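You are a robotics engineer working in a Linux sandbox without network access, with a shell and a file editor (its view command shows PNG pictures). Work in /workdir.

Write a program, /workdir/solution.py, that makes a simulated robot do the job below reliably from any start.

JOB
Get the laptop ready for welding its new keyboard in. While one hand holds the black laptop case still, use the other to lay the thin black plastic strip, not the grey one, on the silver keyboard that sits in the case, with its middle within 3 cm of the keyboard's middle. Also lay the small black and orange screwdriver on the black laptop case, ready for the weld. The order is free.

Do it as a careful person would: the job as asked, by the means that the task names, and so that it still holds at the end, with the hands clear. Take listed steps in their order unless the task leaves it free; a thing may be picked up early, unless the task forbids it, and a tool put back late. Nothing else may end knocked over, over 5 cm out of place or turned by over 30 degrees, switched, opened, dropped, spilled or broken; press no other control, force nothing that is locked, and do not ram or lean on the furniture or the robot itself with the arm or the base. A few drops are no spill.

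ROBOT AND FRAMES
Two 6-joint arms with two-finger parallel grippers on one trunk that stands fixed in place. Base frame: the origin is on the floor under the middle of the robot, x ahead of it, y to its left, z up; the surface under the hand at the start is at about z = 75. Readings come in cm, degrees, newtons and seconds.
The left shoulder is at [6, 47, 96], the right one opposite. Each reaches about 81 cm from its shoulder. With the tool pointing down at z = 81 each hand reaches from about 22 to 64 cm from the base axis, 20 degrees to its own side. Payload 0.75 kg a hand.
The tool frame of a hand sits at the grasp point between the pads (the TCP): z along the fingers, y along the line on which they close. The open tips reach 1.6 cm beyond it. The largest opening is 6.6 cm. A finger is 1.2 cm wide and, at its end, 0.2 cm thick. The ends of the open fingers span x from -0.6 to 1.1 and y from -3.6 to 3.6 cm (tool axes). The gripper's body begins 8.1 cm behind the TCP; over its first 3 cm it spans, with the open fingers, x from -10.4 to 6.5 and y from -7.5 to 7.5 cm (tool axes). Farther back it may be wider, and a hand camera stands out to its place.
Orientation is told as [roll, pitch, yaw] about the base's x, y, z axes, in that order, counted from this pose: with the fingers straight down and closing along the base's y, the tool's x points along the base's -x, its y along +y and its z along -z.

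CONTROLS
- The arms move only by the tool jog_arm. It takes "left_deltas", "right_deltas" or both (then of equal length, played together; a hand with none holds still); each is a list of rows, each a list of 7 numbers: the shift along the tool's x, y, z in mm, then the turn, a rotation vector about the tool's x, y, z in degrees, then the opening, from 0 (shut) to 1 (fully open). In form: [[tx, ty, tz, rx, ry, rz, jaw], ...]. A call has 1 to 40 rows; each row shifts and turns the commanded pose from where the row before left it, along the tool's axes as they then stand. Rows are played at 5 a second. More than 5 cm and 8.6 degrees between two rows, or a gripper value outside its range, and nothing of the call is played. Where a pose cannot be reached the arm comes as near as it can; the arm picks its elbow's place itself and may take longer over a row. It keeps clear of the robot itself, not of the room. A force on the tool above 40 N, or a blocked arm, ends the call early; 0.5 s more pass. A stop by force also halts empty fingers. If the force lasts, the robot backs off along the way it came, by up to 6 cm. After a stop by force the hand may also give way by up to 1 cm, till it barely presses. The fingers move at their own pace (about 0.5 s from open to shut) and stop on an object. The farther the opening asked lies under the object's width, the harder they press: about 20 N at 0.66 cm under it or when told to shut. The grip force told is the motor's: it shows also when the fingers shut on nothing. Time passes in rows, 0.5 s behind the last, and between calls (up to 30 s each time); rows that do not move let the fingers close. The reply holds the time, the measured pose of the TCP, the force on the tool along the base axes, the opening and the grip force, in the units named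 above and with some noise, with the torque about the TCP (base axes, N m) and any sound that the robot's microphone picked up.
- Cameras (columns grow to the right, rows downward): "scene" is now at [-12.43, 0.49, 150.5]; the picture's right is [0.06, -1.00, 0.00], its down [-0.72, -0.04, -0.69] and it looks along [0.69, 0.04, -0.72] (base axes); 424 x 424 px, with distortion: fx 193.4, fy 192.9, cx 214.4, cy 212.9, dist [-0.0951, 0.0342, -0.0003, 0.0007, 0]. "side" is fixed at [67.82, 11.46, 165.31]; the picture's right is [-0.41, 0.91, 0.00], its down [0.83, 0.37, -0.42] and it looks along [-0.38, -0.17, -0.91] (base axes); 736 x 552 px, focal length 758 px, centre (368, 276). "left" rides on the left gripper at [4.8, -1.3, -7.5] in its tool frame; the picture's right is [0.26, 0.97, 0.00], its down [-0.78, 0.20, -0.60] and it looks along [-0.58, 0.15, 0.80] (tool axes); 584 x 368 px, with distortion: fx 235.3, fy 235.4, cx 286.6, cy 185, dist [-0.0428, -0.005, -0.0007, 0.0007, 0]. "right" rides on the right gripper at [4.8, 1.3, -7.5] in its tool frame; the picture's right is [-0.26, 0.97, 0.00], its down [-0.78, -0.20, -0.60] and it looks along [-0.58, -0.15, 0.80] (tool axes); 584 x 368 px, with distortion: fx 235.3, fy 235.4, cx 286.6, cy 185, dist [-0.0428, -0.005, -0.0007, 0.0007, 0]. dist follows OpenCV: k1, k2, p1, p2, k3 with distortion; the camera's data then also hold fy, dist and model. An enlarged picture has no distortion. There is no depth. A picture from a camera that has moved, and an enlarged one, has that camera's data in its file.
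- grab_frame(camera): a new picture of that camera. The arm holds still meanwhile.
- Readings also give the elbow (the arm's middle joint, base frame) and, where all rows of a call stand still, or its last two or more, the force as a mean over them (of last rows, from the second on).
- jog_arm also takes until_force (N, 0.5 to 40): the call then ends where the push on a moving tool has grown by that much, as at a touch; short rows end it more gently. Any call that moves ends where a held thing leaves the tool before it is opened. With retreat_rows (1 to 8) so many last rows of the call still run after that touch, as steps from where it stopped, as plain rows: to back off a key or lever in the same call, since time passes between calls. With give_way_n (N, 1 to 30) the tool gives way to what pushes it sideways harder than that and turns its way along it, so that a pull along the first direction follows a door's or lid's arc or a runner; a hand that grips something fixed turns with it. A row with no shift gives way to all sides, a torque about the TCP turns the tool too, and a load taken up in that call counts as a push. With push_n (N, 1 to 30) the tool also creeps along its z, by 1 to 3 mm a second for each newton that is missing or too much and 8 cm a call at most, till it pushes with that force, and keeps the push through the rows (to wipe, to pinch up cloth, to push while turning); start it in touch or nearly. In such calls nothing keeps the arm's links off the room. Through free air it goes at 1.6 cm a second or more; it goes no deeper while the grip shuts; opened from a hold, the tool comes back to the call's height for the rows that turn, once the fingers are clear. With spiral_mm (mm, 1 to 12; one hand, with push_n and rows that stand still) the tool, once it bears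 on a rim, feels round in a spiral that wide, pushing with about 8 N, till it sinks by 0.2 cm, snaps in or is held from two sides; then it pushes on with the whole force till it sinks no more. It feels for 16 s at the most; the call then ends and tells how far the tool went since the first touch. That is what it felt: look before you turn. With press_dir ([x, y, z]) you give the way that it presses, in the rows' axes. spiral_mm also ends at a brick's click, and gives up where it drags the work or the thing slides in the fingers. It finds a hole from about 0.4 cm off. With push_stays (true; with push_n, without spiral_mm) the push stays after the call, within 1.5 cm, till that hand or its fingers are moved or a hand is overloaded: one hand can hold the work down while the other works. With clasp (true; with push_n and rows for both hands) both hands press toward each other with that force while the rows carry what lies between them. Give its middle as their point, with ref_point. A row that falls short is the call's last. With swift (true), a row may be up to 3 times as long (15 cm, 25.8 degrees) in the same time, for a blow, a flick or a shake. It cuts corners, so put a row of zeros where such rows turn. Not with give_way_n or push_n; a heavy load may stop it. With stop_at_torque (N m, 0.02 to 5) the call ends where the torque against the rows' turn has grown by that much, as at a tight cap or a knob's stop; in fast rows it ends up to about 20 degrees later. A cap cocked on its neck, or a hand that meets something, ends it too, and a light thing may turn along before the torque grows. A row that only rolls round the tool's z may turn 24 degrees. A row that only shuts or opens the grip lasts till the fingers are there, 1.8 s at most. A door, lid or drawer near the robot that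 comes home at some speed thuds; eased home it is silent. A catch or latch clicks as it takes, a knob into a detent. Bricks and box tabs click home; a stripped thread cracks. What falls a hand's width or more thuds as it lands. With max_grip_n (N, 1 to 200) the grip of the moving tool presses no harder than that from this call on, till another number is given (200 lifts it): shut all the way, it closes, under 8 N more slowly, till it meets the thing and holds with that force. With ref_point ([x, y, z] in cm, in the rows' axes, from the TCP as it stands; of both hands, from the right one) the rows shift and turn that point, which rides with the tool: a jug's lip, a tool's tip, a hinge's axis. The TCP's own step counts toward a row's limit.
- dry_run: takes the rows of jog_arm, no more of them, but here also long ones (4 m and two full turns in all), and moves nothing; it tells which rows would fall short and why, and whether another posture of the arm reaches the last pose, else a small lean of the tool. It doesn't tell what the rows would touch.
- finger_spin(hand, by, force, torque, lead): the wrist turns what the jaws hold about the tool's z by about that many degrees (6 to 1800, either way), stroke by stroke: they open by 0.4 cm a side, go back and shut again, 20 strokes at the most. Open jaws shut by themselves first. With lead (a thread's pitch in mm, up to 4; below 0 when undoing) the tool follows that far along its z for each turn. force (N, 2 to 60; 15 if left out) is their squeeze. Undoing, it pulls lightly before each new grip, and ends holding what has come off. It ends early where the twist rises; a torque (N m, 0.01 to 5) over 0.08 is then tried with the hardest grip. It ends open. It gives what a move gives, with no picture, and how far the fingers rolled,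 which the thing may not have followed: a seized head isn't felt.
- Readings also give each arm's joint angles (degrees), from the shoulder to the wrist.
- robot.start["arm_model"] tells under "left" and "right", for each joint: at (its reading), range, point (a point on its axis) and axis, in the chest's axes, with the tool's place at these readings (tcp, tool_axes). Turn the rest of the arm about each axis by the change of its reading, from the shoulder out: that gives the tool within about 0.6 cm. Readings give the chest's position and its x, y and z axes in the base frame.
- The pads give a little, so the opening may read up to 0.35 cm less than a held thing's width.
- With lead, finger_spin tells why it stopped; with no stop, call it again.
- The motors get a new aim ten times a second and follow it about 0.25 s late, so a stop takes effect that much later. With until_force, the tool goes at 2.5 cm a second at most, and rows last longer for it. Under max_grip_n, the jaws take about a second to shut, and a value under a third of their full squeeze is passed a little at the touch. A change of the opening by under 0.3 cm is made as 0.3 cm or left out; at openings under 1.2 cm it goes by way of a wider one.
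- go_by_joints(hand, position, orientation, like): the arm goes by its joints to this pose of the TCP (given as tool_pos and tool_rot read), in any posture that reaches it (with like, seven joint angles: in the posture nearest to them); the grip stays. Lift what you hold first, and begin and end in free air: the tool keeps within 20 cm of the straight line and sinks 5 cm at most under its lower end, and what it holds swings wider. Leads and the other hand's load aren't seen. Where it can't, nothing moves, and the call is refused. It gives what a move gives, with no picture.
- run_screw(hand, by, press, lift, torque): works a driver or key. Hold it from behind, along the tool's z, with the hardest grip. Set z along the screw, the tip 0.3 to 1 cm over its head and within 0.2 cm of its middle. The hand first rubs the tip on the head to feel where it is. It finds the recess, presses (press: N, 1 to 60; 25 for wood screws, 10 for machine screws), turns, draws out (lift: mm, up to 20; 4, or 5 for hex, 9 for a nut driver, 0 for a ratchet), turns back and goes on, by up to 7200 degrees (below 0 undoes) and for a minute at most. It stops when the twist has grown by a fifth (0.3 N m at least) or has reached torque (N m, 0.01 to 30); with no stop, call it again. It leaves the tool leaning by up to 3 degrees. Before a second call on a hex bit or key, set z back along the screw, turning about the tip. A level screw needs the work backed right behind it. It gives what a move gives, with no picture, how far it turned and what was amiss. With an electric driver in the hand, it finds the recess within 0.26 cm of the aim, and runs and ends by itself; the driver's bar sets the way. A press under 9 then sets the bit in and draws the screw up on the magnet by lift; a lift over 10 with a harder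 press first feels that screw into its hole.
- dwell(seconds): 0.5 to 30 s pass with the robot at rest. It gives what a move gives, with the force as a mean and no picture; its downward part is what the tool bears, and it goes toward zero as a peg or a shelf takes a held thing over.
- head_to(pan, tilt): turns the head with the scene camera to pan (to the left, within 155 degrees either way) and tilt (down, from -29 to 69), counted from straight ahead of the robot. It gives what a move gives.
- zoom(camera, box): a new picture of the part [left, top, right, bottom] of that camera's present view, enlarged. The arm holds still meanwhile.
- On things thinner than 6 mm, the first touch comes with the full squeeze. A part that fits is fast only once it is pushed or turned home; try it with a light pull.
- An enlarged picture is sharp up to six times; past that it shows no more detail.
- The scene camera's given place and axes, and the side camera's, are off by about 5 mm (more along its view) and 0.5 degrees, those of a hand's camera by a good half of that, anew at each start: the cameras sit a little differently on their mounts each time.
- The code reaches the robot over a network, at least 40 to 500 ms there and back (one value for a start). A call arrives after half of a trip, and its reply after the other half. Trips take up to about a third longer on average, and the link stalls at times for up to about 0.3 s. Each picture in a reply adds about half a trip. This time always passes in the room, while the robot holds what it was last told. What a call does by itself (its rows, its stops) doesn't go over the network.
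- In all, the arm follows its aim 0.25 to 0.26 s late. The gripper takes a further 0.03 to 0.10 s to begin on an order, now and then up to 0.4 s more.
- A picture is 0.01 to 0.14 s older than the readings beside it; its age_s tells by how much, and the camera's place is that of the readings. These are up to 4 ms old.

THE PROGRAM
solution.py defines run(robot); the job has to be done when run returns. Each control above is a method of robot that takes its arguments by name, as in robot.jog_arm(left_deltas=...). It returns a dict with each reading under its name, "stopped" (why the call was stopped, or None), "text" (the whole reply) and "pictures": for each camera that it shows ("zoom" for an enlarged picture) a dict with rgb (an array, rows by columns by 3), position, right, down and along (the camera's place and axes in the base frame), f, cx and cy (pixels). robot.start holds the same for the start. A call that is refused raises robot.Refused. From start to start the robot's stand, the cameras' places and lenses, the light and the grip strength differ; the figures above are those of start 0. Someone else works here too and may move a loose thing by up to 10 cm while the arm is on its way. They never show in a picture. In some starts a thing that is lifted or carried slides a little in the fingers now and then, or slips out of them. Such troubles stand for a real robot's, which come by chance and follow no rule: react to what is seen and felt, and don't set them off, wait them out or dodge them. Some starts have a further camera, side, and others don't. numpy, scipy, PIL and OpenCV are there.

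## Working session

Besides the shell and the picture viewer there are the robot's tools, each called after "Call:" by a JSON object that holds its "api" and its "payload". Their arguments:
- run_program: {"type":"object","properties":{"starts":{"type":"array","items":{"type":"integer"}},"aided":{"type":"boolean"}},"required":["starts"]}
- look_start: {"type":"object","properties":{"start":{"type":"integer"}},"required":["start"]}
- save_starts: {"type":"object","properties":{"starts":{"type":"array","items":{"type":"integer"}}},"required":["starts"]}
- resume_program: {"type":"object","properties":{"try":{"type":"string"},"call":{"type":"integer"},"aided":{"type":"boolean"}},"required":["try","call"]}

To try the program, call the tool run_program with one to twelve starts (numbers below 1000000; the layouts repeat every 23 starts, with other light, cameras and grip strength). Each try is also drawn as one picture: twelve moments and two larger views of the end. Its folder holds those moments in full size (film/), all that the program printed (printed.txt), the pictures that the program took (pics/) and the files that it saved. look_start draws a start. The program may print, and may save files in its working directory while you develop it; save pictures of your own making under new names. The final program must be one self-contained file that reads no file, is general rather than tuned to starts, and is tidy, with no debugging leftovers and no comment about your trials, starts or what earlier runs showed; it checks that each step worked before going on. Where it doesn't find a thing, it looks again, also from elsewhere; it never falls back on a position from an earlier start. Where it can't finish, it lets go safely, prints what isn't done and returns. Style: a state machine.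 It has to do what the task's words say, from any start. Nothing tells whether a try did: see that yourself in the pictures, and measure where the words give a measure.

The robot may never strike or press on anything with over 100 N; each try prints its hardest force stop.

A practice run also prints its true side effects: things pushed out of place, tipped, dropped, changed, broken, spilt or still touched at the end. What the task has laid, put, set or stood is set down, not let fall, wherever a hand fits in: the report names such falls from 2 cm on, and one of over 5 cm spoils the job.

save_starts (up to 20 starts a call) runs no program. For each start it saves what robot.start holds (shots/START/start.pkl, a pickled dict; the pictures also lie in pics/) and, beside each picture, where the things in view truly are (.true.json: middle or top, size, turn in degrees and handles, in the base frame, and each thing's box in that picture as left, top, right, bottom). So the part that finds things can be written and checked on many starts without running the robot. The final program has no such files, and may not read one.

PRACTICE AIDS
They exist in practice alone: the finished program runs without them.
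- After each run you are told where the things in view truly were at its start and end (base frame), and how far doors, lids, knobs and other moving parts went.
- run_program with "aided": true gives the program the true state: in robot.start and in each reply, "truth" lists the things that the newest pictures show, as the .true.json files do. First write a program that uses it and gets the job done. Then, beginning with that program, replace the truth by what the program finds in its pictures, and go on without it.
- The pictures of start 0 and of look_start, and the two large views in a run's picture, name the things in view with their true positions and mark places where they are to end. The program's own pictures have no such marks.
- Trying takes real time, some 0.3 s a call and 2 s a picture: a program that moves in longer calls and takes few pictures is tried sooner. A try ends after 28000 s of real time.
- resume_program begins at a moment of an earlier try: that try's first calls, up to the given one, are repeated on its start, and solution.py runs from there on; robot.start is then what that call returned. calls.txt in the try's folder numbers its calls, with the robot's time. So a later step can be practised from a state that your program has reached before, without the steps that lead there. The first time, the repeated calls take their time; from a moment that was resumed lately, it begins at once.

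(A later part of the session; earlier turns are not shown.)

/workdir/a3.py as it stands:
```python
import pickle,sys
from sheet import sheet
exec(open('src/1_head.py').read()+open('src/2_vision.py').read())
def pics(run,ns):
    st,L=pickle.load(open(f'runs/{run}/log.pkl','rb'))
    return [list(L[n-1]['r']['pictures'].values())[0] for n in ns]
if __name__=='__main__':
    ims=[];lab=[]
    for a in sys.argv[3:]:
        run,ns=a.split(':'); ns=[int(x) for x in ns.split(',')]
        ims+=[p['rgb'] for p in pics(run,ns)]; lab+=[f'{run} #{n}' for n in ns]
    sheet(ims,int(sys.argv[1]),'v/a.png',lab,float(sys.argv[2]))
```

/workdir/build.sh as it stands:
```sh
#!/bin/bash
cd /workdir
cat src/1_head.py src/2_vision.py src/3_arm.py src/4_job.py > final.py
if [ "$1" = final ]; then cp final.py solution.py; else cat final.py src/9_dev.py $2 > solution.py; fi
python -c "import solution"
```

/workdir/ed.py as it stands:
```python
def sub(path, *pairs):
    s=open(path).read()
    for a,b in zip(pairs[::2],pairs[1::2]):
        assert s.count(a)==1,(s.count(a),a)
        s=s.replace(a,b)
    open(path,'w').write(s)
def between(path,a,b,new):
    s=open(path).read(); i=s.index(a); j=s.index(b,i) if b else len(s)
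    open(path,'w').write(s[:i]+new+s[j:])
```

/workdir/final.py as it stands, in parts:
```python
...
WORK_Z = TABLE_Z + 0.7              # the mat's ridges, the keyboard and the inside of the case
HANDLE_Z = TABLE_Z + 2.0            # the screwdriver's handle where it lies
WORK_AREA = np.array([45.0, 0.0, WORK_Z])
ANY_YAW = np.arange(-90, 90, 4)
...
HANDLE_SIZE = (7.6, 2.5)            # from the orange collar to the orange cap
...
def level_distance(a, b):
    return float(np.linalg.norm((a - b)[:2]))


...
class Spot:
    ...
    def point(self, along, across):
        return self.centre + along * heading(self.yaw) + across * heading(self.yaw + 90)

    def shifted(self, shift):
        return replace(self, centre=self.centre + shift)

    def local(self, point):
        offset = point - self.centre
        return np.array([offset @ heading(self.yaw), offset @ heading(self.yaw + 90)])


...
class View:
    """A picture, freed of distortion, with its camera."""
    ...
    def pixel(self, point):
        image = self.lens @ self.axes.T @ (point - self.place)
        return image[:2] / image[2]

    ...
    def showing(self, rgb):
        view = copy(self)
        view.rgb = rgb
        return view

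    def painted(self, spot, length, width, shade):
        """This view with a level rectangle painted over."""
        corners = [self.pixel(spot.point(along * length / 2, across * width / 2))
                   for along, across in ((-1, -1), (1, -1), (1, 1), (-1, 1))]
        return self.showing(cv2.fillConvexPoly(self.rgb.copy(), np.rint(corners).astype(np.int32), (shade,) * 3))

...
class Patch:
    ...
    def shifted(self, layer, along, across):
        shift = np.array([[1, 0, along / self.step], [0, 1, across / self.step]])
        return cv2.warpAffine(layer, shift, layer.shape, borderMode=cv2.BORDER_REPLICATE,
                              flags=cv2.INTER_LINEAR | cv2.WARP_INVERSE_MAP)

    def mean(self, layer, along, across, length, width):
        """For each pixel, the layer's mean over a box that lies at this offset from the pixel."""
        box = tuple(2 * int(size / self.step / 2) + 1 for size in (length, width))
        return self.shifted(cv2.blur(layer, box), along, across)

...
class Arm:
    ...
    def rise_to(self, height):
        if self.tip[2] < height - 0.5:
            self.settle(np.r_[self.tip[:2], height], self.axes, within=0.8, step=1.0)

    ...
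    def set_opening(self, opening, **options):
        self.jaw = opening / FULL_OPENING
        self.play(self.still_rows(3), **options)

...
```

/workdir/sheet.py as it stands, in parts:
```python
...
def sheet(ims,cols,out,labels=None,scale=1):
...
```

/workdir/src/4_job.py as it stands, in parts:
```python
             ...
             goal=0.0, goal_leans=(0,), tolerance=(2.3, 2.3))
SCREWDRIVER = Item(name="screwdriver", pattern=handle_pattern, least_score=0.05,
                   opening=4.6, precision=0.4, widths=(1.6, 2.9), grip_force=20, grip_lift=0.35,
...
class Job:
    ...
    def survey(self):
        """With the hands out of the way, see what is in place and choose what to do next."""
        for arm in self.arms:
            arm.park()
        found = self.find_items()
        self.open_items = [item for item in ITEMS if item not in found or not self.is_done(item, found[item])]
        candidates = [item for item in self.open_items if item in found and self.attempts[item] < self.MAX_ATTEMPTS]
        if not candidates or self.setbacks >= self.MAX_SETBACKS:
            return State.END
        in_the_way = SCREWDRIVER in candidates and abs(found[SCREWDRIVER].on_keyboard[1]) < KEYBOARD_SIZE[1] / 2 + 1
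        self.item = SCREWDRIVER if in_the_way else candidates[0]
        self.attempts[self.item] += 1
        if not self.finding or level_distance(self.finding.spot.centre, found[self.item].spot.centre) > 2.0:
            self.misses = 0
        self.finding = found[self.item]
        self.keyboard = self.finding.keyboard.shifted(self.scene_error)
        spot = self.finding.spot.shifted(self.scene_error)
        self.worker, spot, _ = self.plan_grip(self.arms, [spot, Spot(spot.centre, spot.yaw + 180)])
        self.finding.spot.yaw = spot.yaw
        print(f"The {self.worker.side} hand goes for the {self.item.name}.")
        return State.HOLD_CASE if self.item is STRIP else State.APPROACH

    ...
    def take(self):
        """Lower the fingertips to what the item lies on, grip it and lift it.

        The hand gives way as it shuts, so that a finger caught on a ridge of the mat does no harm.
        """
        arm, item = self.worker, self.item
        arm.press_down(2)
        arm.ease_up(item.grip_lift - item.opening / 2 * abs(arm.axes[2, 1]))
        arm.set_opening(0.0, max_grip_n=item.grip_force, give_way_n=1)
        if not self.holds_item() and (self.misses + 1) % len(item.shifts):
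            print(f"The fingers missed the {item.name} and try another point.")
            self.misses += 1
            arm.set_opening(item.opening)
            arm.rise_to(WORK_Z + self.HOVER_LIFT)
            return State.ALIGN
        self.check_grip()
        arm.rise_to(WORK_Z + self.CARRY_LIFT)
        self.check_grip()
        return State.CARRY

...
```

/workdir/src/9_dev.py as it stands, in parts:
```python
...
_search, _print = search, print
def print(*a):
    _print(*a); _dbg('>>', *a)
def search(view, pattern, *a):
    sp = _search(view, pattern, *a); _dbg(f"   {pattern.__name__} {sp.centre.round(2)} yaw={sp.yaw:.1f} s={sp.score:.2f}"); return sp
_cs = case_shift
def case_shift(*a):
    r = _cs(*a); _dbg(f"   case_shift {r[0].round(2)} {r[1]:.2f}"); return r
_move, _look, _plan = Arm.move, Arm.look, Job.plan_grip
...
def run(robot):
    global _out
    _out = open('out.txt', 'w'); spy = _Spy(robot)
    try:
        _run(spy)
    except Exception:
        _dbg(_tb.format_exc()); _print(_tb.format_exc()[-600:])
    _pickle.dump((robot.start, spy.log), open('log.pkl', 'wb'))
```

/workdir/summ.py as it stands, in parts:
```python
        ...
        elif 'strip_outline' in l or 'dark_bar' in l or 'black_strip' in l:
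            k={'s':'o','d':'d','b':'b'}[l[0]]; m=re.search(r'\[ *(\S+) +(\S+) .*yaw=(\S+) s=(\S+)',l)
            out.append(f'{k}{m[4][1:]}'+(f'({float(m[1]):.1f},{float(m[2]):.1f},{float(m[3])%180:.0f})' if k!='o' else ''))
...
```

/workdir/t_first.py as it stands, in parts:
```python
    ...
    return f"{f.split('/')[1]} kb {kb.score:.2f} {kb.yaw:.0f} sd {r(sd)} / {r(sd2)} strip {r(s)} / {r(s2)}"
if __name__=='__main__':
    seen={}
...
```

View /workdir/v/a.png

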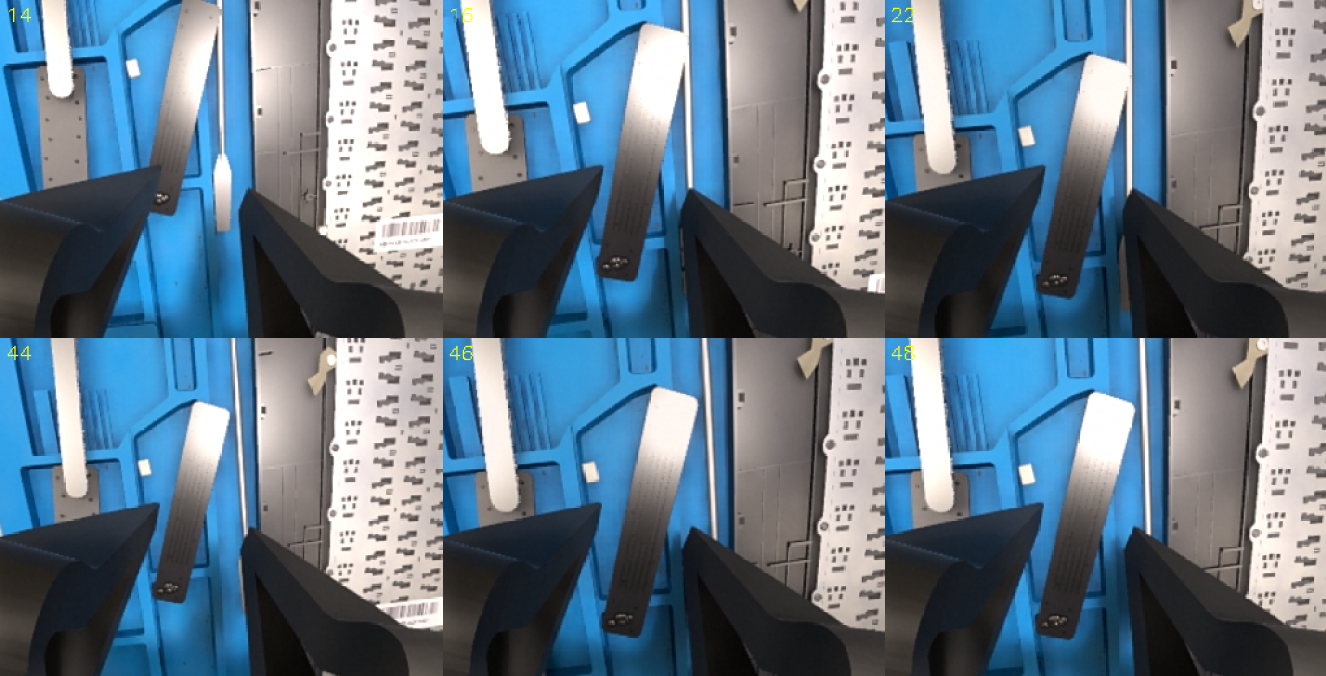

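```bash
cd /workdir && python - <<'EOF'
from ed import *
sub('src/4_job.py',"""            arm.set_opening(item.opening)
            arm.rise_to(WORK_Z + self.HOVER_LIFT)
""","""            arm.set_opening(item.opening, give_way_n=1)
            arm.rise_to(WORK_Z + self.HOVER_LIFT)
""",
"""        if not self.finding or level_distance(self.finding.spot.centre, found[self.item].spot.centre) > 2.0:
            self.misses = 0
        self.finding = found[self.item]
        self.keyboard = self.finding.keyboard.shifted(self.scene_error)
        spot = self.finding.spot.shifted(self.scene_error)
""","""        self.finding = found[self.item]
        self.keyboard = self.finding.keyboard.shifted(self.scene_error)
        spot = self.finding.spot.shifted(self.scene_error)
        if not self.spot or level_distance(self.spot.centre, spot.centre) > 2.0:
            self.misses = 0
""")
# record the arguments of the close searches and registrations for offline study
s=open('src/9_dev.py').read()
s=s.replace("def search(view, pattern, *a):\n    sp = _search(view, pattern, *a);","_rec = []\ndef search(view, pattern, *a):\n    sp = _search(view, pattern, *a); _rec.append(('search', vars(view).copy(), pattern.__name__, a, vars(sp).copy())) if a[-1] < 0.1 else 0;")
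s=s.replace("    r = _cs(*a);","    r = _cs(*a); _rec.append(('shift', vars(a[0]).copy(), vars(a[1]).copy(), vars(a[2]).copy(), r));")
s=s.replace("    _pickle.dump((robot.start, spy.log), open('log.pkl', 'wb'))","    _pickle.dump((robot.start, spy.log), open('log.pkl', 'wb')); _pickle.dump(_rec, open('rec.pkl', 'wb'))")
open('src/9_dev.py','w').write(s)
EOF
./build.sh dev
python - <<'EOF'
from a3 import *
import glob,re
rows=[]
for f in sorted(glob.glob('runs/0[12]*/out.txt')):
    if f<'runs/013': continue
    n=None
    for l in open(f):
        if l.startswith('#'): n=int(l.split()[0][1:]); kind=l
        if 'handle_pattern' in l and 'grab_frame' in kind: rows.append((float(l.split('s=')[1]),f.split('/')[1],n))
rows.sort(); print(rows[:10], len(rows))
sel=rows[:5]+[rows[-1]]
sheet([pics(r,[n])[0]['rgb'][0:300,110:490] for s,r,n in sel],3,'v/a.png',[f'{r} {n} {s}' for s,r,n in sel],1.1)
EOF
```

```text
[(0.0, '017_start2', 81), (0.0, '017_start2', 96), (0.0, '017_start2', 171), (0.0, '017_start2', 186), (0.07, '022_start106', 41), (0.1, '014_start12', 208), (0.1, '014_start13', 82), (0.11, '014_start10', 68), (0.11, '014_start12', 191), (0.11, '015_start17', 88)] 133
```

View /workdir/v/a.png

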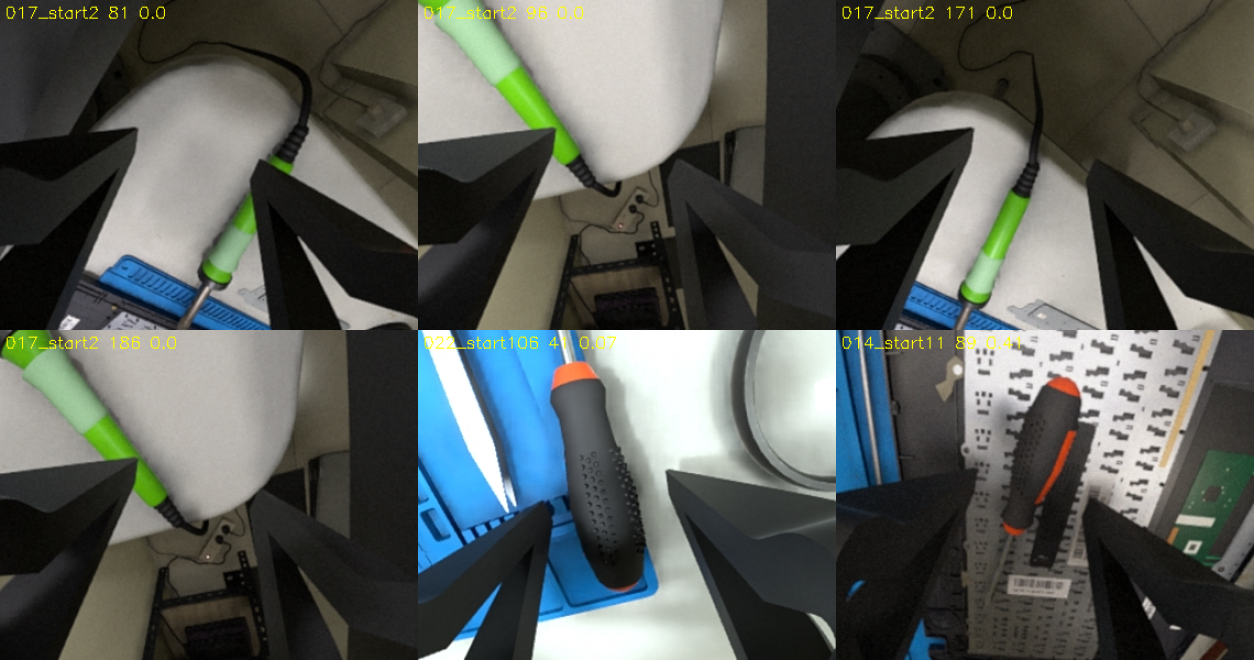

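```bash
cd /workdir && cat > t_handle.py <<'EOF'
import glob,re,pickle,sys
from final import *
from multiprocessing import Pool
cv2.setNumThreads(1)
EPS=float(sys.argv[1])
def new(patch):
    length, width = HANDLE_SIZE
    orange = np.clip(patch.red - patch.green - 0.25, 0, 0.6) / 0.6
    rings = [patch.mean(orange, side * length / 2, 0, 1.2, 1.6) + EPS for side in (-1, 1)]
    beyond = sum(patch.mean(orange, side * (length / 2 + 1.8), 0, 1.2, width) for side in (-1, 1))
    darkness = np.percentile(patch.light[::4, ::4], 85) - patch.mean(patch.white, 0, 0, length - 2.0, width - 0.6)
    return (np.sqrt(rings[0] * rings[1]) - EPS - beyond) * np.clip(darkness, 0, 1.5)
def job(f):
    st,L=pickle.load(open(f.replace('out.txt','log.pkl'),'rb')); out=[]; far=[]
    for l in open(f):
        if l.startswith('#'): n=int(l.split()[0][1:]); kind=l
        if 'handle_pattern' in l and 'grab_frame' in kind:
            m=re.search(r'\[ *(\S+) +(\S+) .*yaw=(\S+) s=(\S+)',l); c=np.array([float(m[1]),float(m[2]),HANDLE_Z]); y=float(m[3])
            v=View(list(L[n-1]['r']['pictures'].values())[0]); yaws=y+np.arange(-18,19,3)
            a=search(v,handle_pattern,13,c,2.5,yaws,0.06); b=search(v,new,13,c,2.5,yaws,0.06)
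            ends=[a.point(s*HANDLE_SIZE[0]/2,0) for s in (-1,1)]; e=max(ends,key=lambda p:v.pixel(p)[1])
            rgb=v.rgb.copy(); mask=np.zeros(rgb.shape[:2],np.uint8); cv2.circle(mask,tuple(np.rint(v.pixel(e)).astype(int)),35,1,-1)
            o=(mask>0)&(rgb[...,0]>rgb[...,1]); rgb[o]=rgb[o][:,1:2]
            h=search(v.showing(rgb),new,13,c,2.5,yaws,0.06)
            out.append([a.score,b.score,*a.local(b.centre),b.yaw-a.yaw,h.score,*a.local(h.centre),h.yaw-a.yaw])
        elif 'handle_pattern' in l and "'scene'" in kind and not far:
            v=View(L[n-1]['r']['pictures']['zoom']); c=np.r_[WORK_AREA[:2], HANDLE_Z]
            a=search(v,new,13,c,33,ANY_YAW,0.15); b=search(v.painted(a,12,5,128),new,13,c,33,ANY_YAW,0.15); far.append([a.score,b.score])
    return out,far
if __name__=='__main__':
    with Pool() as P: R=P.map(job,sorted(glob.glob('runs/022*/out.txt')+glob.glob('runs/016*/out.txt')))
    A=np.array(sum((r[0] for r in R),[])); F=np.array(sum((r[1] for r in R),[]))
    np.set_printoptions(precision=2,suppress=True,linewidth=200)
    print('old new along across yaw | hidden: score along across yaw'); print(np.percentile(A,[0,5,50,95,100],axis=0)); print(F.min(0),F.max(0))
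EOF
python t_handle.py 0.03
```

```text
old new along across yaw | hidden: score along across yaw
[[  0.07   0.08  -0.04  -0.13  -2.25   0.05  -0.93  -1.61 -23.25]
 [  0.11   0.12  -0.03  -0.03   0.     0.06  -0.57  -1.44 -21.75]
 [  0.19   0.2    0.     0.     0.     0.1   -0.31  -0.8  -12.  ]
 [  0.29   0.3    0.     0.02   0.75   0.12  -0.     1.02  18.  ]
 [  0.32   0.32   0.05   0.04   0.75   0.13   3.64   1.52  23.25]]
[0.28 0.  ] [0.42 0.01]
```

```bash
cd /workdir && python - <<'EOF'
from ed import *
sub('src/4_job.py',"least_score=0.05","least_score=0.03")
EOF
./build.sh dev
```

```text
(no output)
```

Call:
{"api": "run_program", "payload": {"starts": [105,112,113,114,115,116,117,118,119,120,121,122], "aided": false}}

```text
start 105: the program ran to its end; ended at 130 s after 55 calls; force stops 0; side effects: none; picture: runs/023_start105/film.png
truly, at the start (base frame, cm): black plastic strip middle [47.2, 6.8, 75.7], turned -106.0 degrees; laptop top case middle [32.1, 4.0, 75.6], turned -90.0 degrees; new laptop keyboard middle [35.2, 4.3, 75.6], turned -90.0 degrees; small screwdriver middle [56.1, -9.5, 76.7], turned 84.0 degrees; keyboard flat lead end middle [37.0, -8.6, 78.3], turned to -0.0 degrees (shut -25.0, open 150.0); keyboard flat lead middle [31.7, -10.4, 77.8], turned to -0.1 degrees (shut -25.0, open 150.0); pliers middle [29.9, -22.2, 75.8], turned -178.0 degrees; old laptop keyboard middle [46.0, -33.1, 75.3], turned 2.0 degrees; tweezers arm middle [52.0, -4.6, 76.1], turned to -0.0 degrees (shut 0.0, open 3.0); steel tweezers middle [52.0, -5.1, 75.6], turned -94.0 degrees; steel pry tool middle [45.4, 0.6, 75.4], turned -92.0 degrees; small wooden brush middle [51.0, -33.0, 75.9], turned -165.0 degrees; green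 soldering iron middle [31.1, 30.0, 76.3], turned -72.0 degrees; silicone repair mat middle [40.7, 3.3, 75.4], turned -90.0 degrees; steel bracket middle [43.5, 29.2, 75.1], turned -90.0 degrees; grey plastic strip middle [53.2, 5.8, 75.6], turned -97.0 degrees
truly, at the end (base frame, cm): black plastic strip middle [34.9, 3.9, 75.9], turned -90.0 degrees; laptop top case middle [32.1, 4.1, 75.6], turned -90.0 degrees; new laptop keyboard middle [35.2, 4.4, 75.6], turned -90.0 degrees; small screwdriver middle [24.6, 8.8, 76.5], turned 93.0 degrees; green soldering iron middle [31.1, 30.0, 76.3], turned -72.0 degrees; pliers middle [29.9, -22.2, 75.8], turned -178.0 degrees; steel bracket middle [43.5, 29.2, 75.1], turned -90.0 degrees; old laptop keyboard middle [46.0, -33.1, 75.3], turned 2.0 degrees; tip thermometer middle [41.0, -48.0, 76.6], turned -90.0 degrees; keyboard flat lead middle [31.8, -10.3, 77.6], turned to -3.1 degrees (shut -25.0, open 150.0); small wooden brush middle [51.0, -33.0, 75.9], turned -165.0 degrees; keyboard flat lead end middle [37.1, -8.5, 77.9], turned to -0.8 degrees (shut -25.0, open 150.0); big flat screwdriver middle [26.7, -61.4, 76.2], turned -90.0 degrees; first parts box lid middle [53.1, 21.1, 75.9], turned to -0.0 degrees (shut 0.0, open 186.0); sponge middle [55.0, -46.0, 76.6]; second parts box lid middle [53.1, 16.6, 75.9], turned to -0.0 degrees (shut 0.0, open 186.0)
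truly, parts that move: keyboard flat lead end turns from -25 (shut) to 150 (open) degrees: -0 at the start, -0.8 to -0 on the way, -0.8 at the end; keyboard flat lead turns from -25 (shut) to 150 (open) degrees: -0.1 at the start, -3.1 to -0.1 on the way, -3.1 at the end; tweezers arm turns from 0 (shut) to 3 (open) degrees: -0 at the start, -0 to -0 on the way, -0 at the end; first parts box lid turns from 0 (shut) to 186 (open) degrees: -0 at the start, -0 to -0 on the way, -0 at the end; thermometer switch turns from -12 (shut) to 12 (open) degrees: -12 at the start, -12 to -12 on the way, -12 at the end; second parts box lid turns from 0 (shut) to 186 (open) degrees: -0 at the start, -0 to -0 on the way, -0 at the end; third parts box lid turns from 0 (shut) to 186 (open) degrees: 185.8 at the start, 185.8 to 185.8 on the way, 185.8 at the end
The left hand goes for the black strip.
The right hand goes for the screwdriver.
Done: the strip lies on the keyboard and the screwdriver on the case.

start 112: the program ran to its end; ended at 116 s after 56 calls; force stops 0; side effects: none; picture: runs/023_start112/film.png
truly, at the start (base frame, cm): black plastic strip middle [47.2, 6.8, 75.7], turned -106.0 degrees; laptop top case middle [32.1, 4.0, 75.6], turned -90.0 degrees; new laptop keyboard middle [35.2, 4.3, 75.6], turned -90.0 degrees; small screwdriver middle [56.1, -9.5, 76.7], turned 84.0 degrees; keyboard flat lead end middle [37.0, -8.6, 78.3], turned to -0.0 degrees (shut -25.0, open 150.0); keyboard flat lead middle [31.7, -10.4, 77.8], turned to -0.1 degrees (shut -25.0, open 150.0); pliers middle [29.9, -22.2, 75.8], turned -178.0 degrees; green soldering iron middle [31.1, 30.0, 76.3], turned -72.0 degrees; steel bracket middle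 [43.5, 29.2, 75.1], turned -90.0 degrees; old laptop keyboard middle [46.0, -33.1, 75.3], turned 2.0 degrees; first parts box lid middle [53.0, 21.1, 75.9], turned to -0.0 degrees (shut 0.0, open 186.0); second parts box lid middle [53.0, 16.6, 75.9], turned to -0.0 degrees (shut 0.0, open 186.0); small wooden brush middle [51.0, -33.0, 75.9], turned -165.0 degrees; silicone repair mat middle [40.7, 3.3, 75.4], turned -90.0 degrees; tweezers arm middle [52.0, -4.6, 76.1], turned to -0.0 degrees (shut 0.0, open 3.0); steel tweezers middle [52.0, -5.1, 75.6], turned -94.0 degrees
truly, at the end (base frame, cm): black plastic strip middle [34.8, 4.1, 75.9], turned -90.0 degrees; laptop top case middle [32.1, 4.1, 75.6], turned -90.0 degrees; new laptop keyboard middle [35.2, 4.4, 75.6], turned -90.0 degrees; small screwdriver middle [24.5, 8.6, 76.5], turned 92.0 degrees; green soldering iron middle [31.1, 30.0, 76.3], turned -72.0 degrees; pliers middle [29.9, -22.2, 75.8], turned -178.0 degrees; thermometer switch middle [36.2, -50.3, 78.1], turned to -12.0 degrees (shut -12.0, open 12.0); steel bracket middle [43.5, 29.2, 75.1], turned -90.0 degrees; old laptop keyboard middle [46.0, -33.1, 75.3], turned 2.0 degrees; tip thermometer middle [41.0, -48.0, 76.6], turned -90.0 degrees; keyboard flat lead middle [31.8, -10.3, 77.6], turned to -3.0 degrees (shut -25.0, open 150.0); small wooden brush middle [51.0, -33.0, 75.9], turned -165.0 degrees; keyboard flat lead end middle [37.1, -8.5, 77.9], turned to -0.8 degrees (shut -25.0, open 150.0); big flat screwdriver middle [26.7, -61.4, 76.2], turned -90.0 degrees; first parts box lid middle [53.1, 21.1, 75.9], turned to -0.0 degrees (shut 0.0, open 186.0); sponge middle [55.0, -46.0, 76.6]
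truly, parts that move: keyboard flat lead end turns from -25 (shut) to 150 (open) degrees: -0 at the start, -0.8 to -0 on the way, -0.8 at the end; keyboard flat lead turns from -25 (shut) to 150 (open) degrees: -0.1 at the start, -3 to -0.1 on the way, -3 at the end; first parts box lid turns from 0 (shut) to 186 (open) degrees: -0 at the start, -0 to -0 on the way, -0 at the end; second parts box lid turns from 0 (shut) to 186 (open) degrees: -0 at the start, -0 to -0 on the way, -0 at the end; tweezers arm turns from 0 (shut) to 3 (open) degrees: -0 at the start, -0 to -0 on the way, -0 at the end; thermometer switch turns from -12 (shut) to 12 (open) degrees: -12 at the start, -12 to -12 on the way, -12 at the end; third parts box lid turns from 0 (shut) to 186 (open) degrees: 185.8 at the start, 185.8 to 185.8 on the way, 185.8 at the end
The left hand goes for the black strip.
The right hand goes for the screwdriver.
Done: the strip lies on the keyboard and the screwdriver on the case.

start 113: the program ran to its end; ended at 127 s after 54 calls; force stops 0; side effects: none; picture: runs/023_start113/film.png
truly, at the start (base frame, cm): black plastic strip middle [47.2, 6.9, 75.7], turned -106.0 degrees; laptop top case middle [32.1, 4.0, 75.6], turned -90.0 degrees; new laptop keyboard middle [35.2, 4.3, 75.6], turned -90.0 degrees; small screwdriver middle [56.1, -9.5, 76.7], turned 84.0 degrees; keyboard flat lead end middle [37.0, -8.5, 78.3], turned to -0.0 degrees (shut -25.0, open 150.0); keyboard flat lead middle [31.7, -10.3, 77.8], turned to -0.1 degrees (shut -25.0, open 150.0); pliers middle [29.9, -22.2, 75.8], turned -178.0 degrees; green soldering iron middle [31.1, 30.0, 76.3], turned -72.0 degrees; steel bracket middle [43.5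, 29.2, 75.1], turned -90.0 degrees; first parts box lid middle [53.0, 21.1, 75.9], turned to -0.0 degrees (shut 0.0, open 186.0); second parts box lid middle [53.0, 16.6, 75.9], turned to -0.0 degrees (shut 0.0, open 186.0); steel pry tool middle [45.4, 0.6, 75.4], turned -92.0 degrees; silicone repair mat middle [40.7, 3.3, 75.4], turned -90.0 degrees; tweezers arm middle [52.0, -4.6, 76.1], turned to -0.0 degrees (shut 0.0, open 3.0); steel tweezers middle [52.0, -5.1, 75.6], turned -94.0 degrees; grey plastic strip middle [53.2, 5.9, 75.6], turned -97.0 degrees
truly, at the end (base frame, cm): black plastic strip middle [34.9, 5.7, 75.9], turned -90.0 degrees; laptop top case middle [32.1, 4.1, 75.6], turned -90.0 degrees; new laptop keyboard middle [35.2, 4.4, 75.6], turned -90.0 degrees; small screwdriver middle [24.5, 8.5, 76.5], turned 92.0 degrees; green soldering iron middle [31.1, 30.0, 76.3], turned -72.0 degrees; pliers middle [29.9, -22.2, 75.8], turned -178.0 degrees; thermometer switch middle [36.2, -50.3, 78.1], turned to -12.0 degrees (shut -12.0, open 12.0); steel bracket middle [43.5, 29.2, 75.1], turned -90.0 degrees; old laptop keyboard middle [46.0, -33.1, 75.3], turned 2.0 degrees; tip thermometer middle [41.0, -48.0, 76.6], turned -90.0 degrees; keyboard flat lead middle [31.9, -10.3, 77.6], turned to -3.2 degrees (shut -25.0, open 150.0); small wooden brush middle [51.0, -33.0, 75.9], turned -165.0 degrees; keyboard flat lead end middle [37.2, -8.5, 77.8], turned to -0.8 degrees (shut -25.0, open 150.0); big flat screwdriver middle [26.7, -61.4, 76.2], turned -90.0 degrees; first parts box lid middle [53.1, 21.1, 75.9], turned to -0.0 degrees (shut 0.0, open 186.0); sponge middle [55.0, -46.0, 76.6]
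truly, parts that move: keyboard flat lead end turns from -25 (shut) to 150 (open) degrees: -0 at the start, -0.8 to -0 on the way, -0.8 at the end; keyboard flat lead turns from -25 (shut) to 150 (open) degrees: -0.1 at the start, -3.2 to -0.1 on the way, -3.2 at the end; first parts box lid turns from 0 (shut) to 186 (open) degrees: -0 at the start, -0 to -0 on the way, -0 at the end; second parts box lid turns from 0 (shut) to 186 (open) degrees: -0 at the start, -0 to -0 on the way, -0 at the end; tweezers arm turns from 0 (shut) to 3 (open) degrees: -0 at the start, -0 to -0 on the way, -0 at the end; thermometer switch turns from -12 (shut) to 12 (open) degrees: -12 at the start, -12 to -12 on the way, -12 at the end; third parts box lid turns from 0 (shut) to 186 (open) degrees: 185.8 at the start, 185.8 to 185.8 on the way, 185.8 at the end
The left hand goes for the black strip.
The right hand goes for the screwdriver.
Done: the strip lies on the keyboard and the screwdriver on the case.

start 114: the program ran to its end; ended at 132 s after 63 calls; force stops 0; side effects: none; picture: runs/023_start114/film.png
truly, at the start (base frame, cm): black plastic strip middle [47.2, 6.9, 75.7], turned -106.0 degrees; laptop top case middle [32.1, 4.0, 75.6], turned -90.0 degrees; new laptop keyboard middle [35.2, 4.3, 75.6], turned -90.0 degrees; small screwdriver middle [56.1, -9.5, 76.7], turned 84.0 degrees; keyboard flat lead middle [31.7, -10.3, 77.8], turned to -0.1 degrees (shut -25.0, open 150.0); keyboard flat lead end middle [37.0, -8.5, 78.3], turned to -0.0 degrees (shut -25.0, open 150.0); green soldering iron middle [31.1, 30.0, 76.3], turned -72.0 degrees; pliers middle [29.9, -22.2, 75.8], turned -178.0 degrees; silicone repair mat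 middle [40.7, 3.3, 75.4], turned -90.0 degrees; steel pry tool middle [45.4, 0.6, 75.4], turned -92.0 degrees; steel bracket middle [43.5, 29.2, 75.1], turned -90.0 degrees; second parts box lid middle [53.0, 16.6, 75.9], turned to -0.0 degrees (shut 0.0, open 186.0); first parts box lid middle [53.0, 21.1, 75.9], turned to -0.0 degrees (shut 0.0, open 186.0); grey plastic strip middle [53.2, 5.9, 75.6], turned -97.0 degrees; tweezers arm middle [52.0, -4.6, 76.1], turned to -0.0 degrees (shut 0.0, open 3.0); steel tweezers middle [52.0, -5.1, 75.6], turned -94.0 degrees
truly, at the end (base frame, cm): black plastic strip middle [35.0, 3.5, 75.9], turned -90.0 degrees; laptop top case middle [32.1, 4.1, 75.6], turned -90.0 degrees; new laptop keyboard middle [35.2, 4.4, 75.6], turned -90.0 degrees; small screwdriver middle [24.0, 7.9, 76.5], turned 96.0 degrees; green soldering iron middle [31.1, 30.0, 76.3], turned -72.0 degrees; pliers middle [29.9, -22.2, 75.8], turned -178.0 degrees; thermometer switch middle [36.2, -50.3, 78.1], turned to -12.0 degrees (shut -12.0, open 12.0); steel bracket middle [43.5, 29.2, 75.1], turned -90.0 degrees; old laptop keyboard middle [46.0, -33.1, 75.3], turned 2.0 degrees; tip thermometer middle [41.0, -48.0, 76.6], turned -90.0 degrees; keyboard flat lead middle [31.9, -10.3, 77.6], turned to -3.1 degrees (shut -25.0, open 150.0); small wooden brush middle [51.0, -33.0, 75.9], turned -165.0 degrees; keyboard flat lead end middle [37.1, -8.5, 77.9], turned to -0.8 degrees (shut -25.0, open 150.0); big flat screwdriver middle [26.7, -61.4, 76.2], turned -90.0 degrees; first parts box lid middle [53.1, 21.1, 75.9], turned to -0.0 degrees (shut 0.0, open 186.0); sponge middle [55.0, -46.0, 76.6]
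truly, parts that move: keyboard flat lead turns from -25 (shut) to 150 (open) degrees: -0.1 at the start, -3.1 to -0.1 on the way, -3.1 at the end; keyboard flat lead end turns from -25 (shut) to 150 (open) degrees: -0 at the start, -0.8 to -0 on the way, -0.8 at the end; second parts box lid turns from 0 (shut) to 186 (open) degrees: -0 at the start, -0 to -0 on the way, -0 at the end; first parts box lid turns from 0 (shut) to 186 (open) degrees: -0 at the start, -0 to -0 on the way, -0 at the end; tweezers arm turns from 0 (shut) to 3 (open) degrees: -0 at the start, -0 to -0 on the way, -0 at the end; thermometer switch turns from -12 (shut) to 12 (open) degrees: -12 at the start, -12 to -12 on the way, -12 at the end; third parts box lid turns from 0 (shut) to 186 (open) degrees: 185.6 at the start, 185.6 to 185.8 on the way, 185.8 at the end
The left hand goes for the black strip.
The right hand goes for the screwdriver.
Done: the strip lies on the keyboard and the screwdriver on the case.

start 115: the program ran to its end; ended at 163 s after 74 calls; force stops 0; side effects: none; picture: runs/023_start115/film.png
truly, at the start (base frame, cm): black plastic strip middle [52.2, 6.8, 75.7], turned -106.0 degrees; laptop top case middle [37.1, 4.0, 75.6], turned -90.0 degrees; new laptop keyboard middle [40.2, 4.3, 75.6], turned -90.0 degrees; small screwdriver middle [61.1, -9.5, 76.7], turned 84.0 degrees; keyboard flat lead middle [36.7, -10.4, 77.8], turned to -0.1 degrees (shut -25.0, open 150.0); green soldering iron middle [36.1, 30.0, 76.3], turned -72.0 degrees; keyboard flat lead end middle [42.0, -8.6, 78.3], turned to -0.0 degrees (shut -25.0, open 150.0); pliers middle [34.9, -22.2, 75.8], turned -178.0 degrees; steel bracket middle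 [48.5, 29.2, 75.1], turned -90.0 degrees; silicone repair mat middle [45.7, 3.3, 75.4], turned -90.0 degrees; first parts box lid middle [58.0, 21.1, 75.9], turned to -0.0 degrees (shut 0.0, open 186.0); second parts box lid middle [58.0, 16.6, 75.9], turned to -0.0 degrees (shut 0.0, open 186.0); steel pry tool middle [50.4, 0.6, 75.4], turned -92.0 degrees; grey plastic strip middle [58.2, 5.8, 75.6], turned -97.0 degrees; old laptop keyboard middle [51.0, -33.1, 75.3], turned 2.0 degrees; soldering iron stand middle [63.0, 31.1, 79.7], turned -117.0 degrees
truly, at the end (base frame, cm): black plastic strip middle [40.0, 4.8, 75.9], turned -90.0 degrees; laptop top case middle [37.1, 4.1, 75.6], turned -90.0 degrees; new laptop keyboard middle [40.2, 4.4, 75.6], turned -90.0 degrees; small screwdriver middle [30.1, 9.1, 76.4], turned 94.0 degrees; green soldering iron middle [36.1, 30.0, 76.3], turned -72.0 degrees; pliers middle [34.9, -22.2, 75.8], turned -178.0 degrees; thermometer switch middle [41.2, -50.3, 78.1], turned to -12.0 degrees (shut -12.0, open 12.0); steel bracket middle [48.5, 29.2, 75.1], turned -90.0 degrees; tip thermometer middle [46.0, -48.0, 76.6], turned -90.0 degrees; keyboard flat lead middle [36.9, -10.2, 77.6], turned to -3.7 degrees (shut -25.0, open 150.0); old laptop keyboard middle [51.0, -33.1, 75.3], turned 2.0 degrees; big flat screwdriver middle [31.7, -61.4, 76.2], turned -90.0 degrees; small wooden brush middle [56.0, -33.0, 75.9], turned -165.0 degrees; keyboard flat lead end middle [42.2, -8.4, 77.8], turned to -0.9 degrees (shut -25.0, open 150.0); first parts box lid middle [58.1, 21.1, 75.9], turned to -0.0 degrees (shut 0.0, open 186.0); sponge middle [60.0, -46.0, 76.6]
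truly, parts that move: keyboard flat lead turns from -25 (shut) to 150 (open) degrees: -0.1 at the start, -3.7 to -0.1 on the way, -3.7 at the end; keyboard flat lead end turns from -25 (shut) to 150 (open) degrees: -0 at the start, -0.9 to -0 on the way, -0.9 at the end; first parts box lid turns from 0 (shut) to 186 (open) degrees: -0 at the start, -0 to -0 on the way, -0 at the end; second parts box lid turns from 0 (shut) to 186 (open) degrees: -0 at the start, -0 to -0 on the way, -0 at the end; tweezers arm turns from 0 (shut) to 3 (open) degrees: -0 at the start, -0 to -0 on the way, -0 at the end; thermometer switch turns from -12 (shut) to 12 (open) degrees: -12 at the start, -12 to -12 on the way, -12 at the end; third parts box lid turns from 0 (shut) to 186 (open) degrees: 185.6 at the start, 185.6 to 185.8 on the way, 185.7 at the end
The left hand goes for the black strip.
The right hand goes for the screwdriver.
CARRY: jog_arm was stopped: stopped in row 8 (right hand): the held thing left the tool; the commanded pose is now the measured one
The right hand goes for the screwdriver.
Done: the strip lies on the keyboard and the screwdriver on the case.

start 116: the program ran to its end; ended at 129 s after 57 calls; force stops 0; side effects: none; picture: runs/023_start116/film.png
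truly, at the start (base frame, cm): black plastic strip middle [47.2, 11.8, 75.7], turned -106.0 degrees; laptop top case middle [32.1, 9.0, 75.6], turned -90.0 degrees; new laptop keyboard middle [35.2, 9.3, 75.6], turned -90.0 degrees; small screwdriver middle [56.1, -4.5, 76.7], turned 84.0 degrees; steel bracket middle [43.5, 34.2, 75.1], turned -90.0 degrees; first parts box lid middle [53.0, 26.1, 75.9], turned to -0.0 degrees (shut 0.0, open 186.0); second parts box lid middle [53.0, 21.6, 75.9], turned to -0.0 degrees (shut 0.0, open 186.0); green soldering iron middle [31.1, 35.0, 76.3], turned -72.0 degrees; keyboard flat lead middle [31.7, -5.4, 77.8], turned to -0.1 degrees (shut -25.0, open 150.0); keyboard flat lead end middle [37.0, -3.6, 78.3], turned to -0.0 degrees (shut -25.0, open 150.0); soldering iron stand middle [58.0, 36.1, 79.7], turned -117.0 degrees; silicone repair mat middle [40.7, 8.3, 75.4], turned -90.0 degrees; pliers middle [29.9, -17.2, 75.8], turned -178.0 degrees; grey plastic strip middle [53.2, 10.8, 75.6], turned -97.0 degrees; third parts box lid middle [60.0, 17.5, 75.5], turned to 185.6 degrees (shut 0.0, open 186.0); steel pry tool middle [45.4, 5.6, 75.4], turned -92.0 degrees
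truly, at the end (base frame, cm): black plastic strip middle [35.4, 8.7, 75.9], turned -90.0 degrees; laptop top case middle [32.1, 9.1, 75.6], turned -90.0 degrees; new laptop keyboard middle [35.2, 9.4, 75.6], turned -90.0 degrees; small screwdriver middle [25.8, 13.7, 76.5], turned 88.0 degrees; green soldering iron middle [31.1, 35.0, 76.3], turned -72.0 degrees; thermometer switch middle [36.2, -45.3, 78.1], turned to -12.0 degrees (shut -12.0, open 12.0); tip thermometer middle [41.0, -43.0, 76.6], turned -90.0 degrees; pliers middle [29.9, -17.2, 75.8], turned -178.0 degrees; steel bracket middle [43.5, 34.2, 75.1], turned -90.0 degrees; old laptop keyboard middle [46.0, -28.1, 75.3], turned 2.0 degrees; big flat screwdriver middle [26.7, -56.4, 76.2], turned -90.0 degrees; small wooden brush middle [51.0, -28.0, 75.9], turned -165.0 degrees; first parts box lid middle [53.1, 26.1, 75.9], turned to -0.0 degrees (shut 0.0, open 186.0); keyboard flat lead middle [31.9, -5.3, 77.6], turned to -3.6 degrees (shut -25.0, open 150.0); sponge middle [55.0, -41.0, 76.6]; second parts box lid middle [53.1, 21.6, 75.9], turned to -0.0 degrees (shut 0.0, open 186.0)
truly, parts that move: first parts box lid turns from 0 (shut) to 186 (open) degrees: -0 at the start, -0 to -0 on the way, -0 at the end; second parts box lid turns from 0 (shut) to 186 (open) degrees: -0 at the start, -0 to -0 on the way, -0 at the end; keyboard flat lead turns from -25 (shut) to 150 (open) degrees: -0.1 at the start, -3.6 to -0.1 on the way, -3.6 at the end; keyboard flat lead end turns from -25 (shut) to 150 (open) degrees: -0 at the start, -0.9 to -0 on the way, -0.9 at the end; third parts box lid turns from 0 (shut) to 186 (open) degrees: 185.6 at the start, 185.6 to 185.8 on the way, 185.8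 at the end; tweezers arm turns from 0 (shut) to 3 (open) degrees: -0 at the start, -0 to -0 on the way, -0 at the end; thermometer switch turns from -12 (shut) to 12 (open) degrees: -12 at the start, -12 to -12 on the way, -12 at the end
The left hand goes for the black strip.
The right hand goes for the screwdriver.
Done: the strip lies on the keyboard and the screwdriver on the case.

start 117: the program ran to its end; ended at 143 s after 68 calls; force stops 0; side effects: black plastic strip was let fall 2 cm into its place; picture: runs/023_start117/film.png
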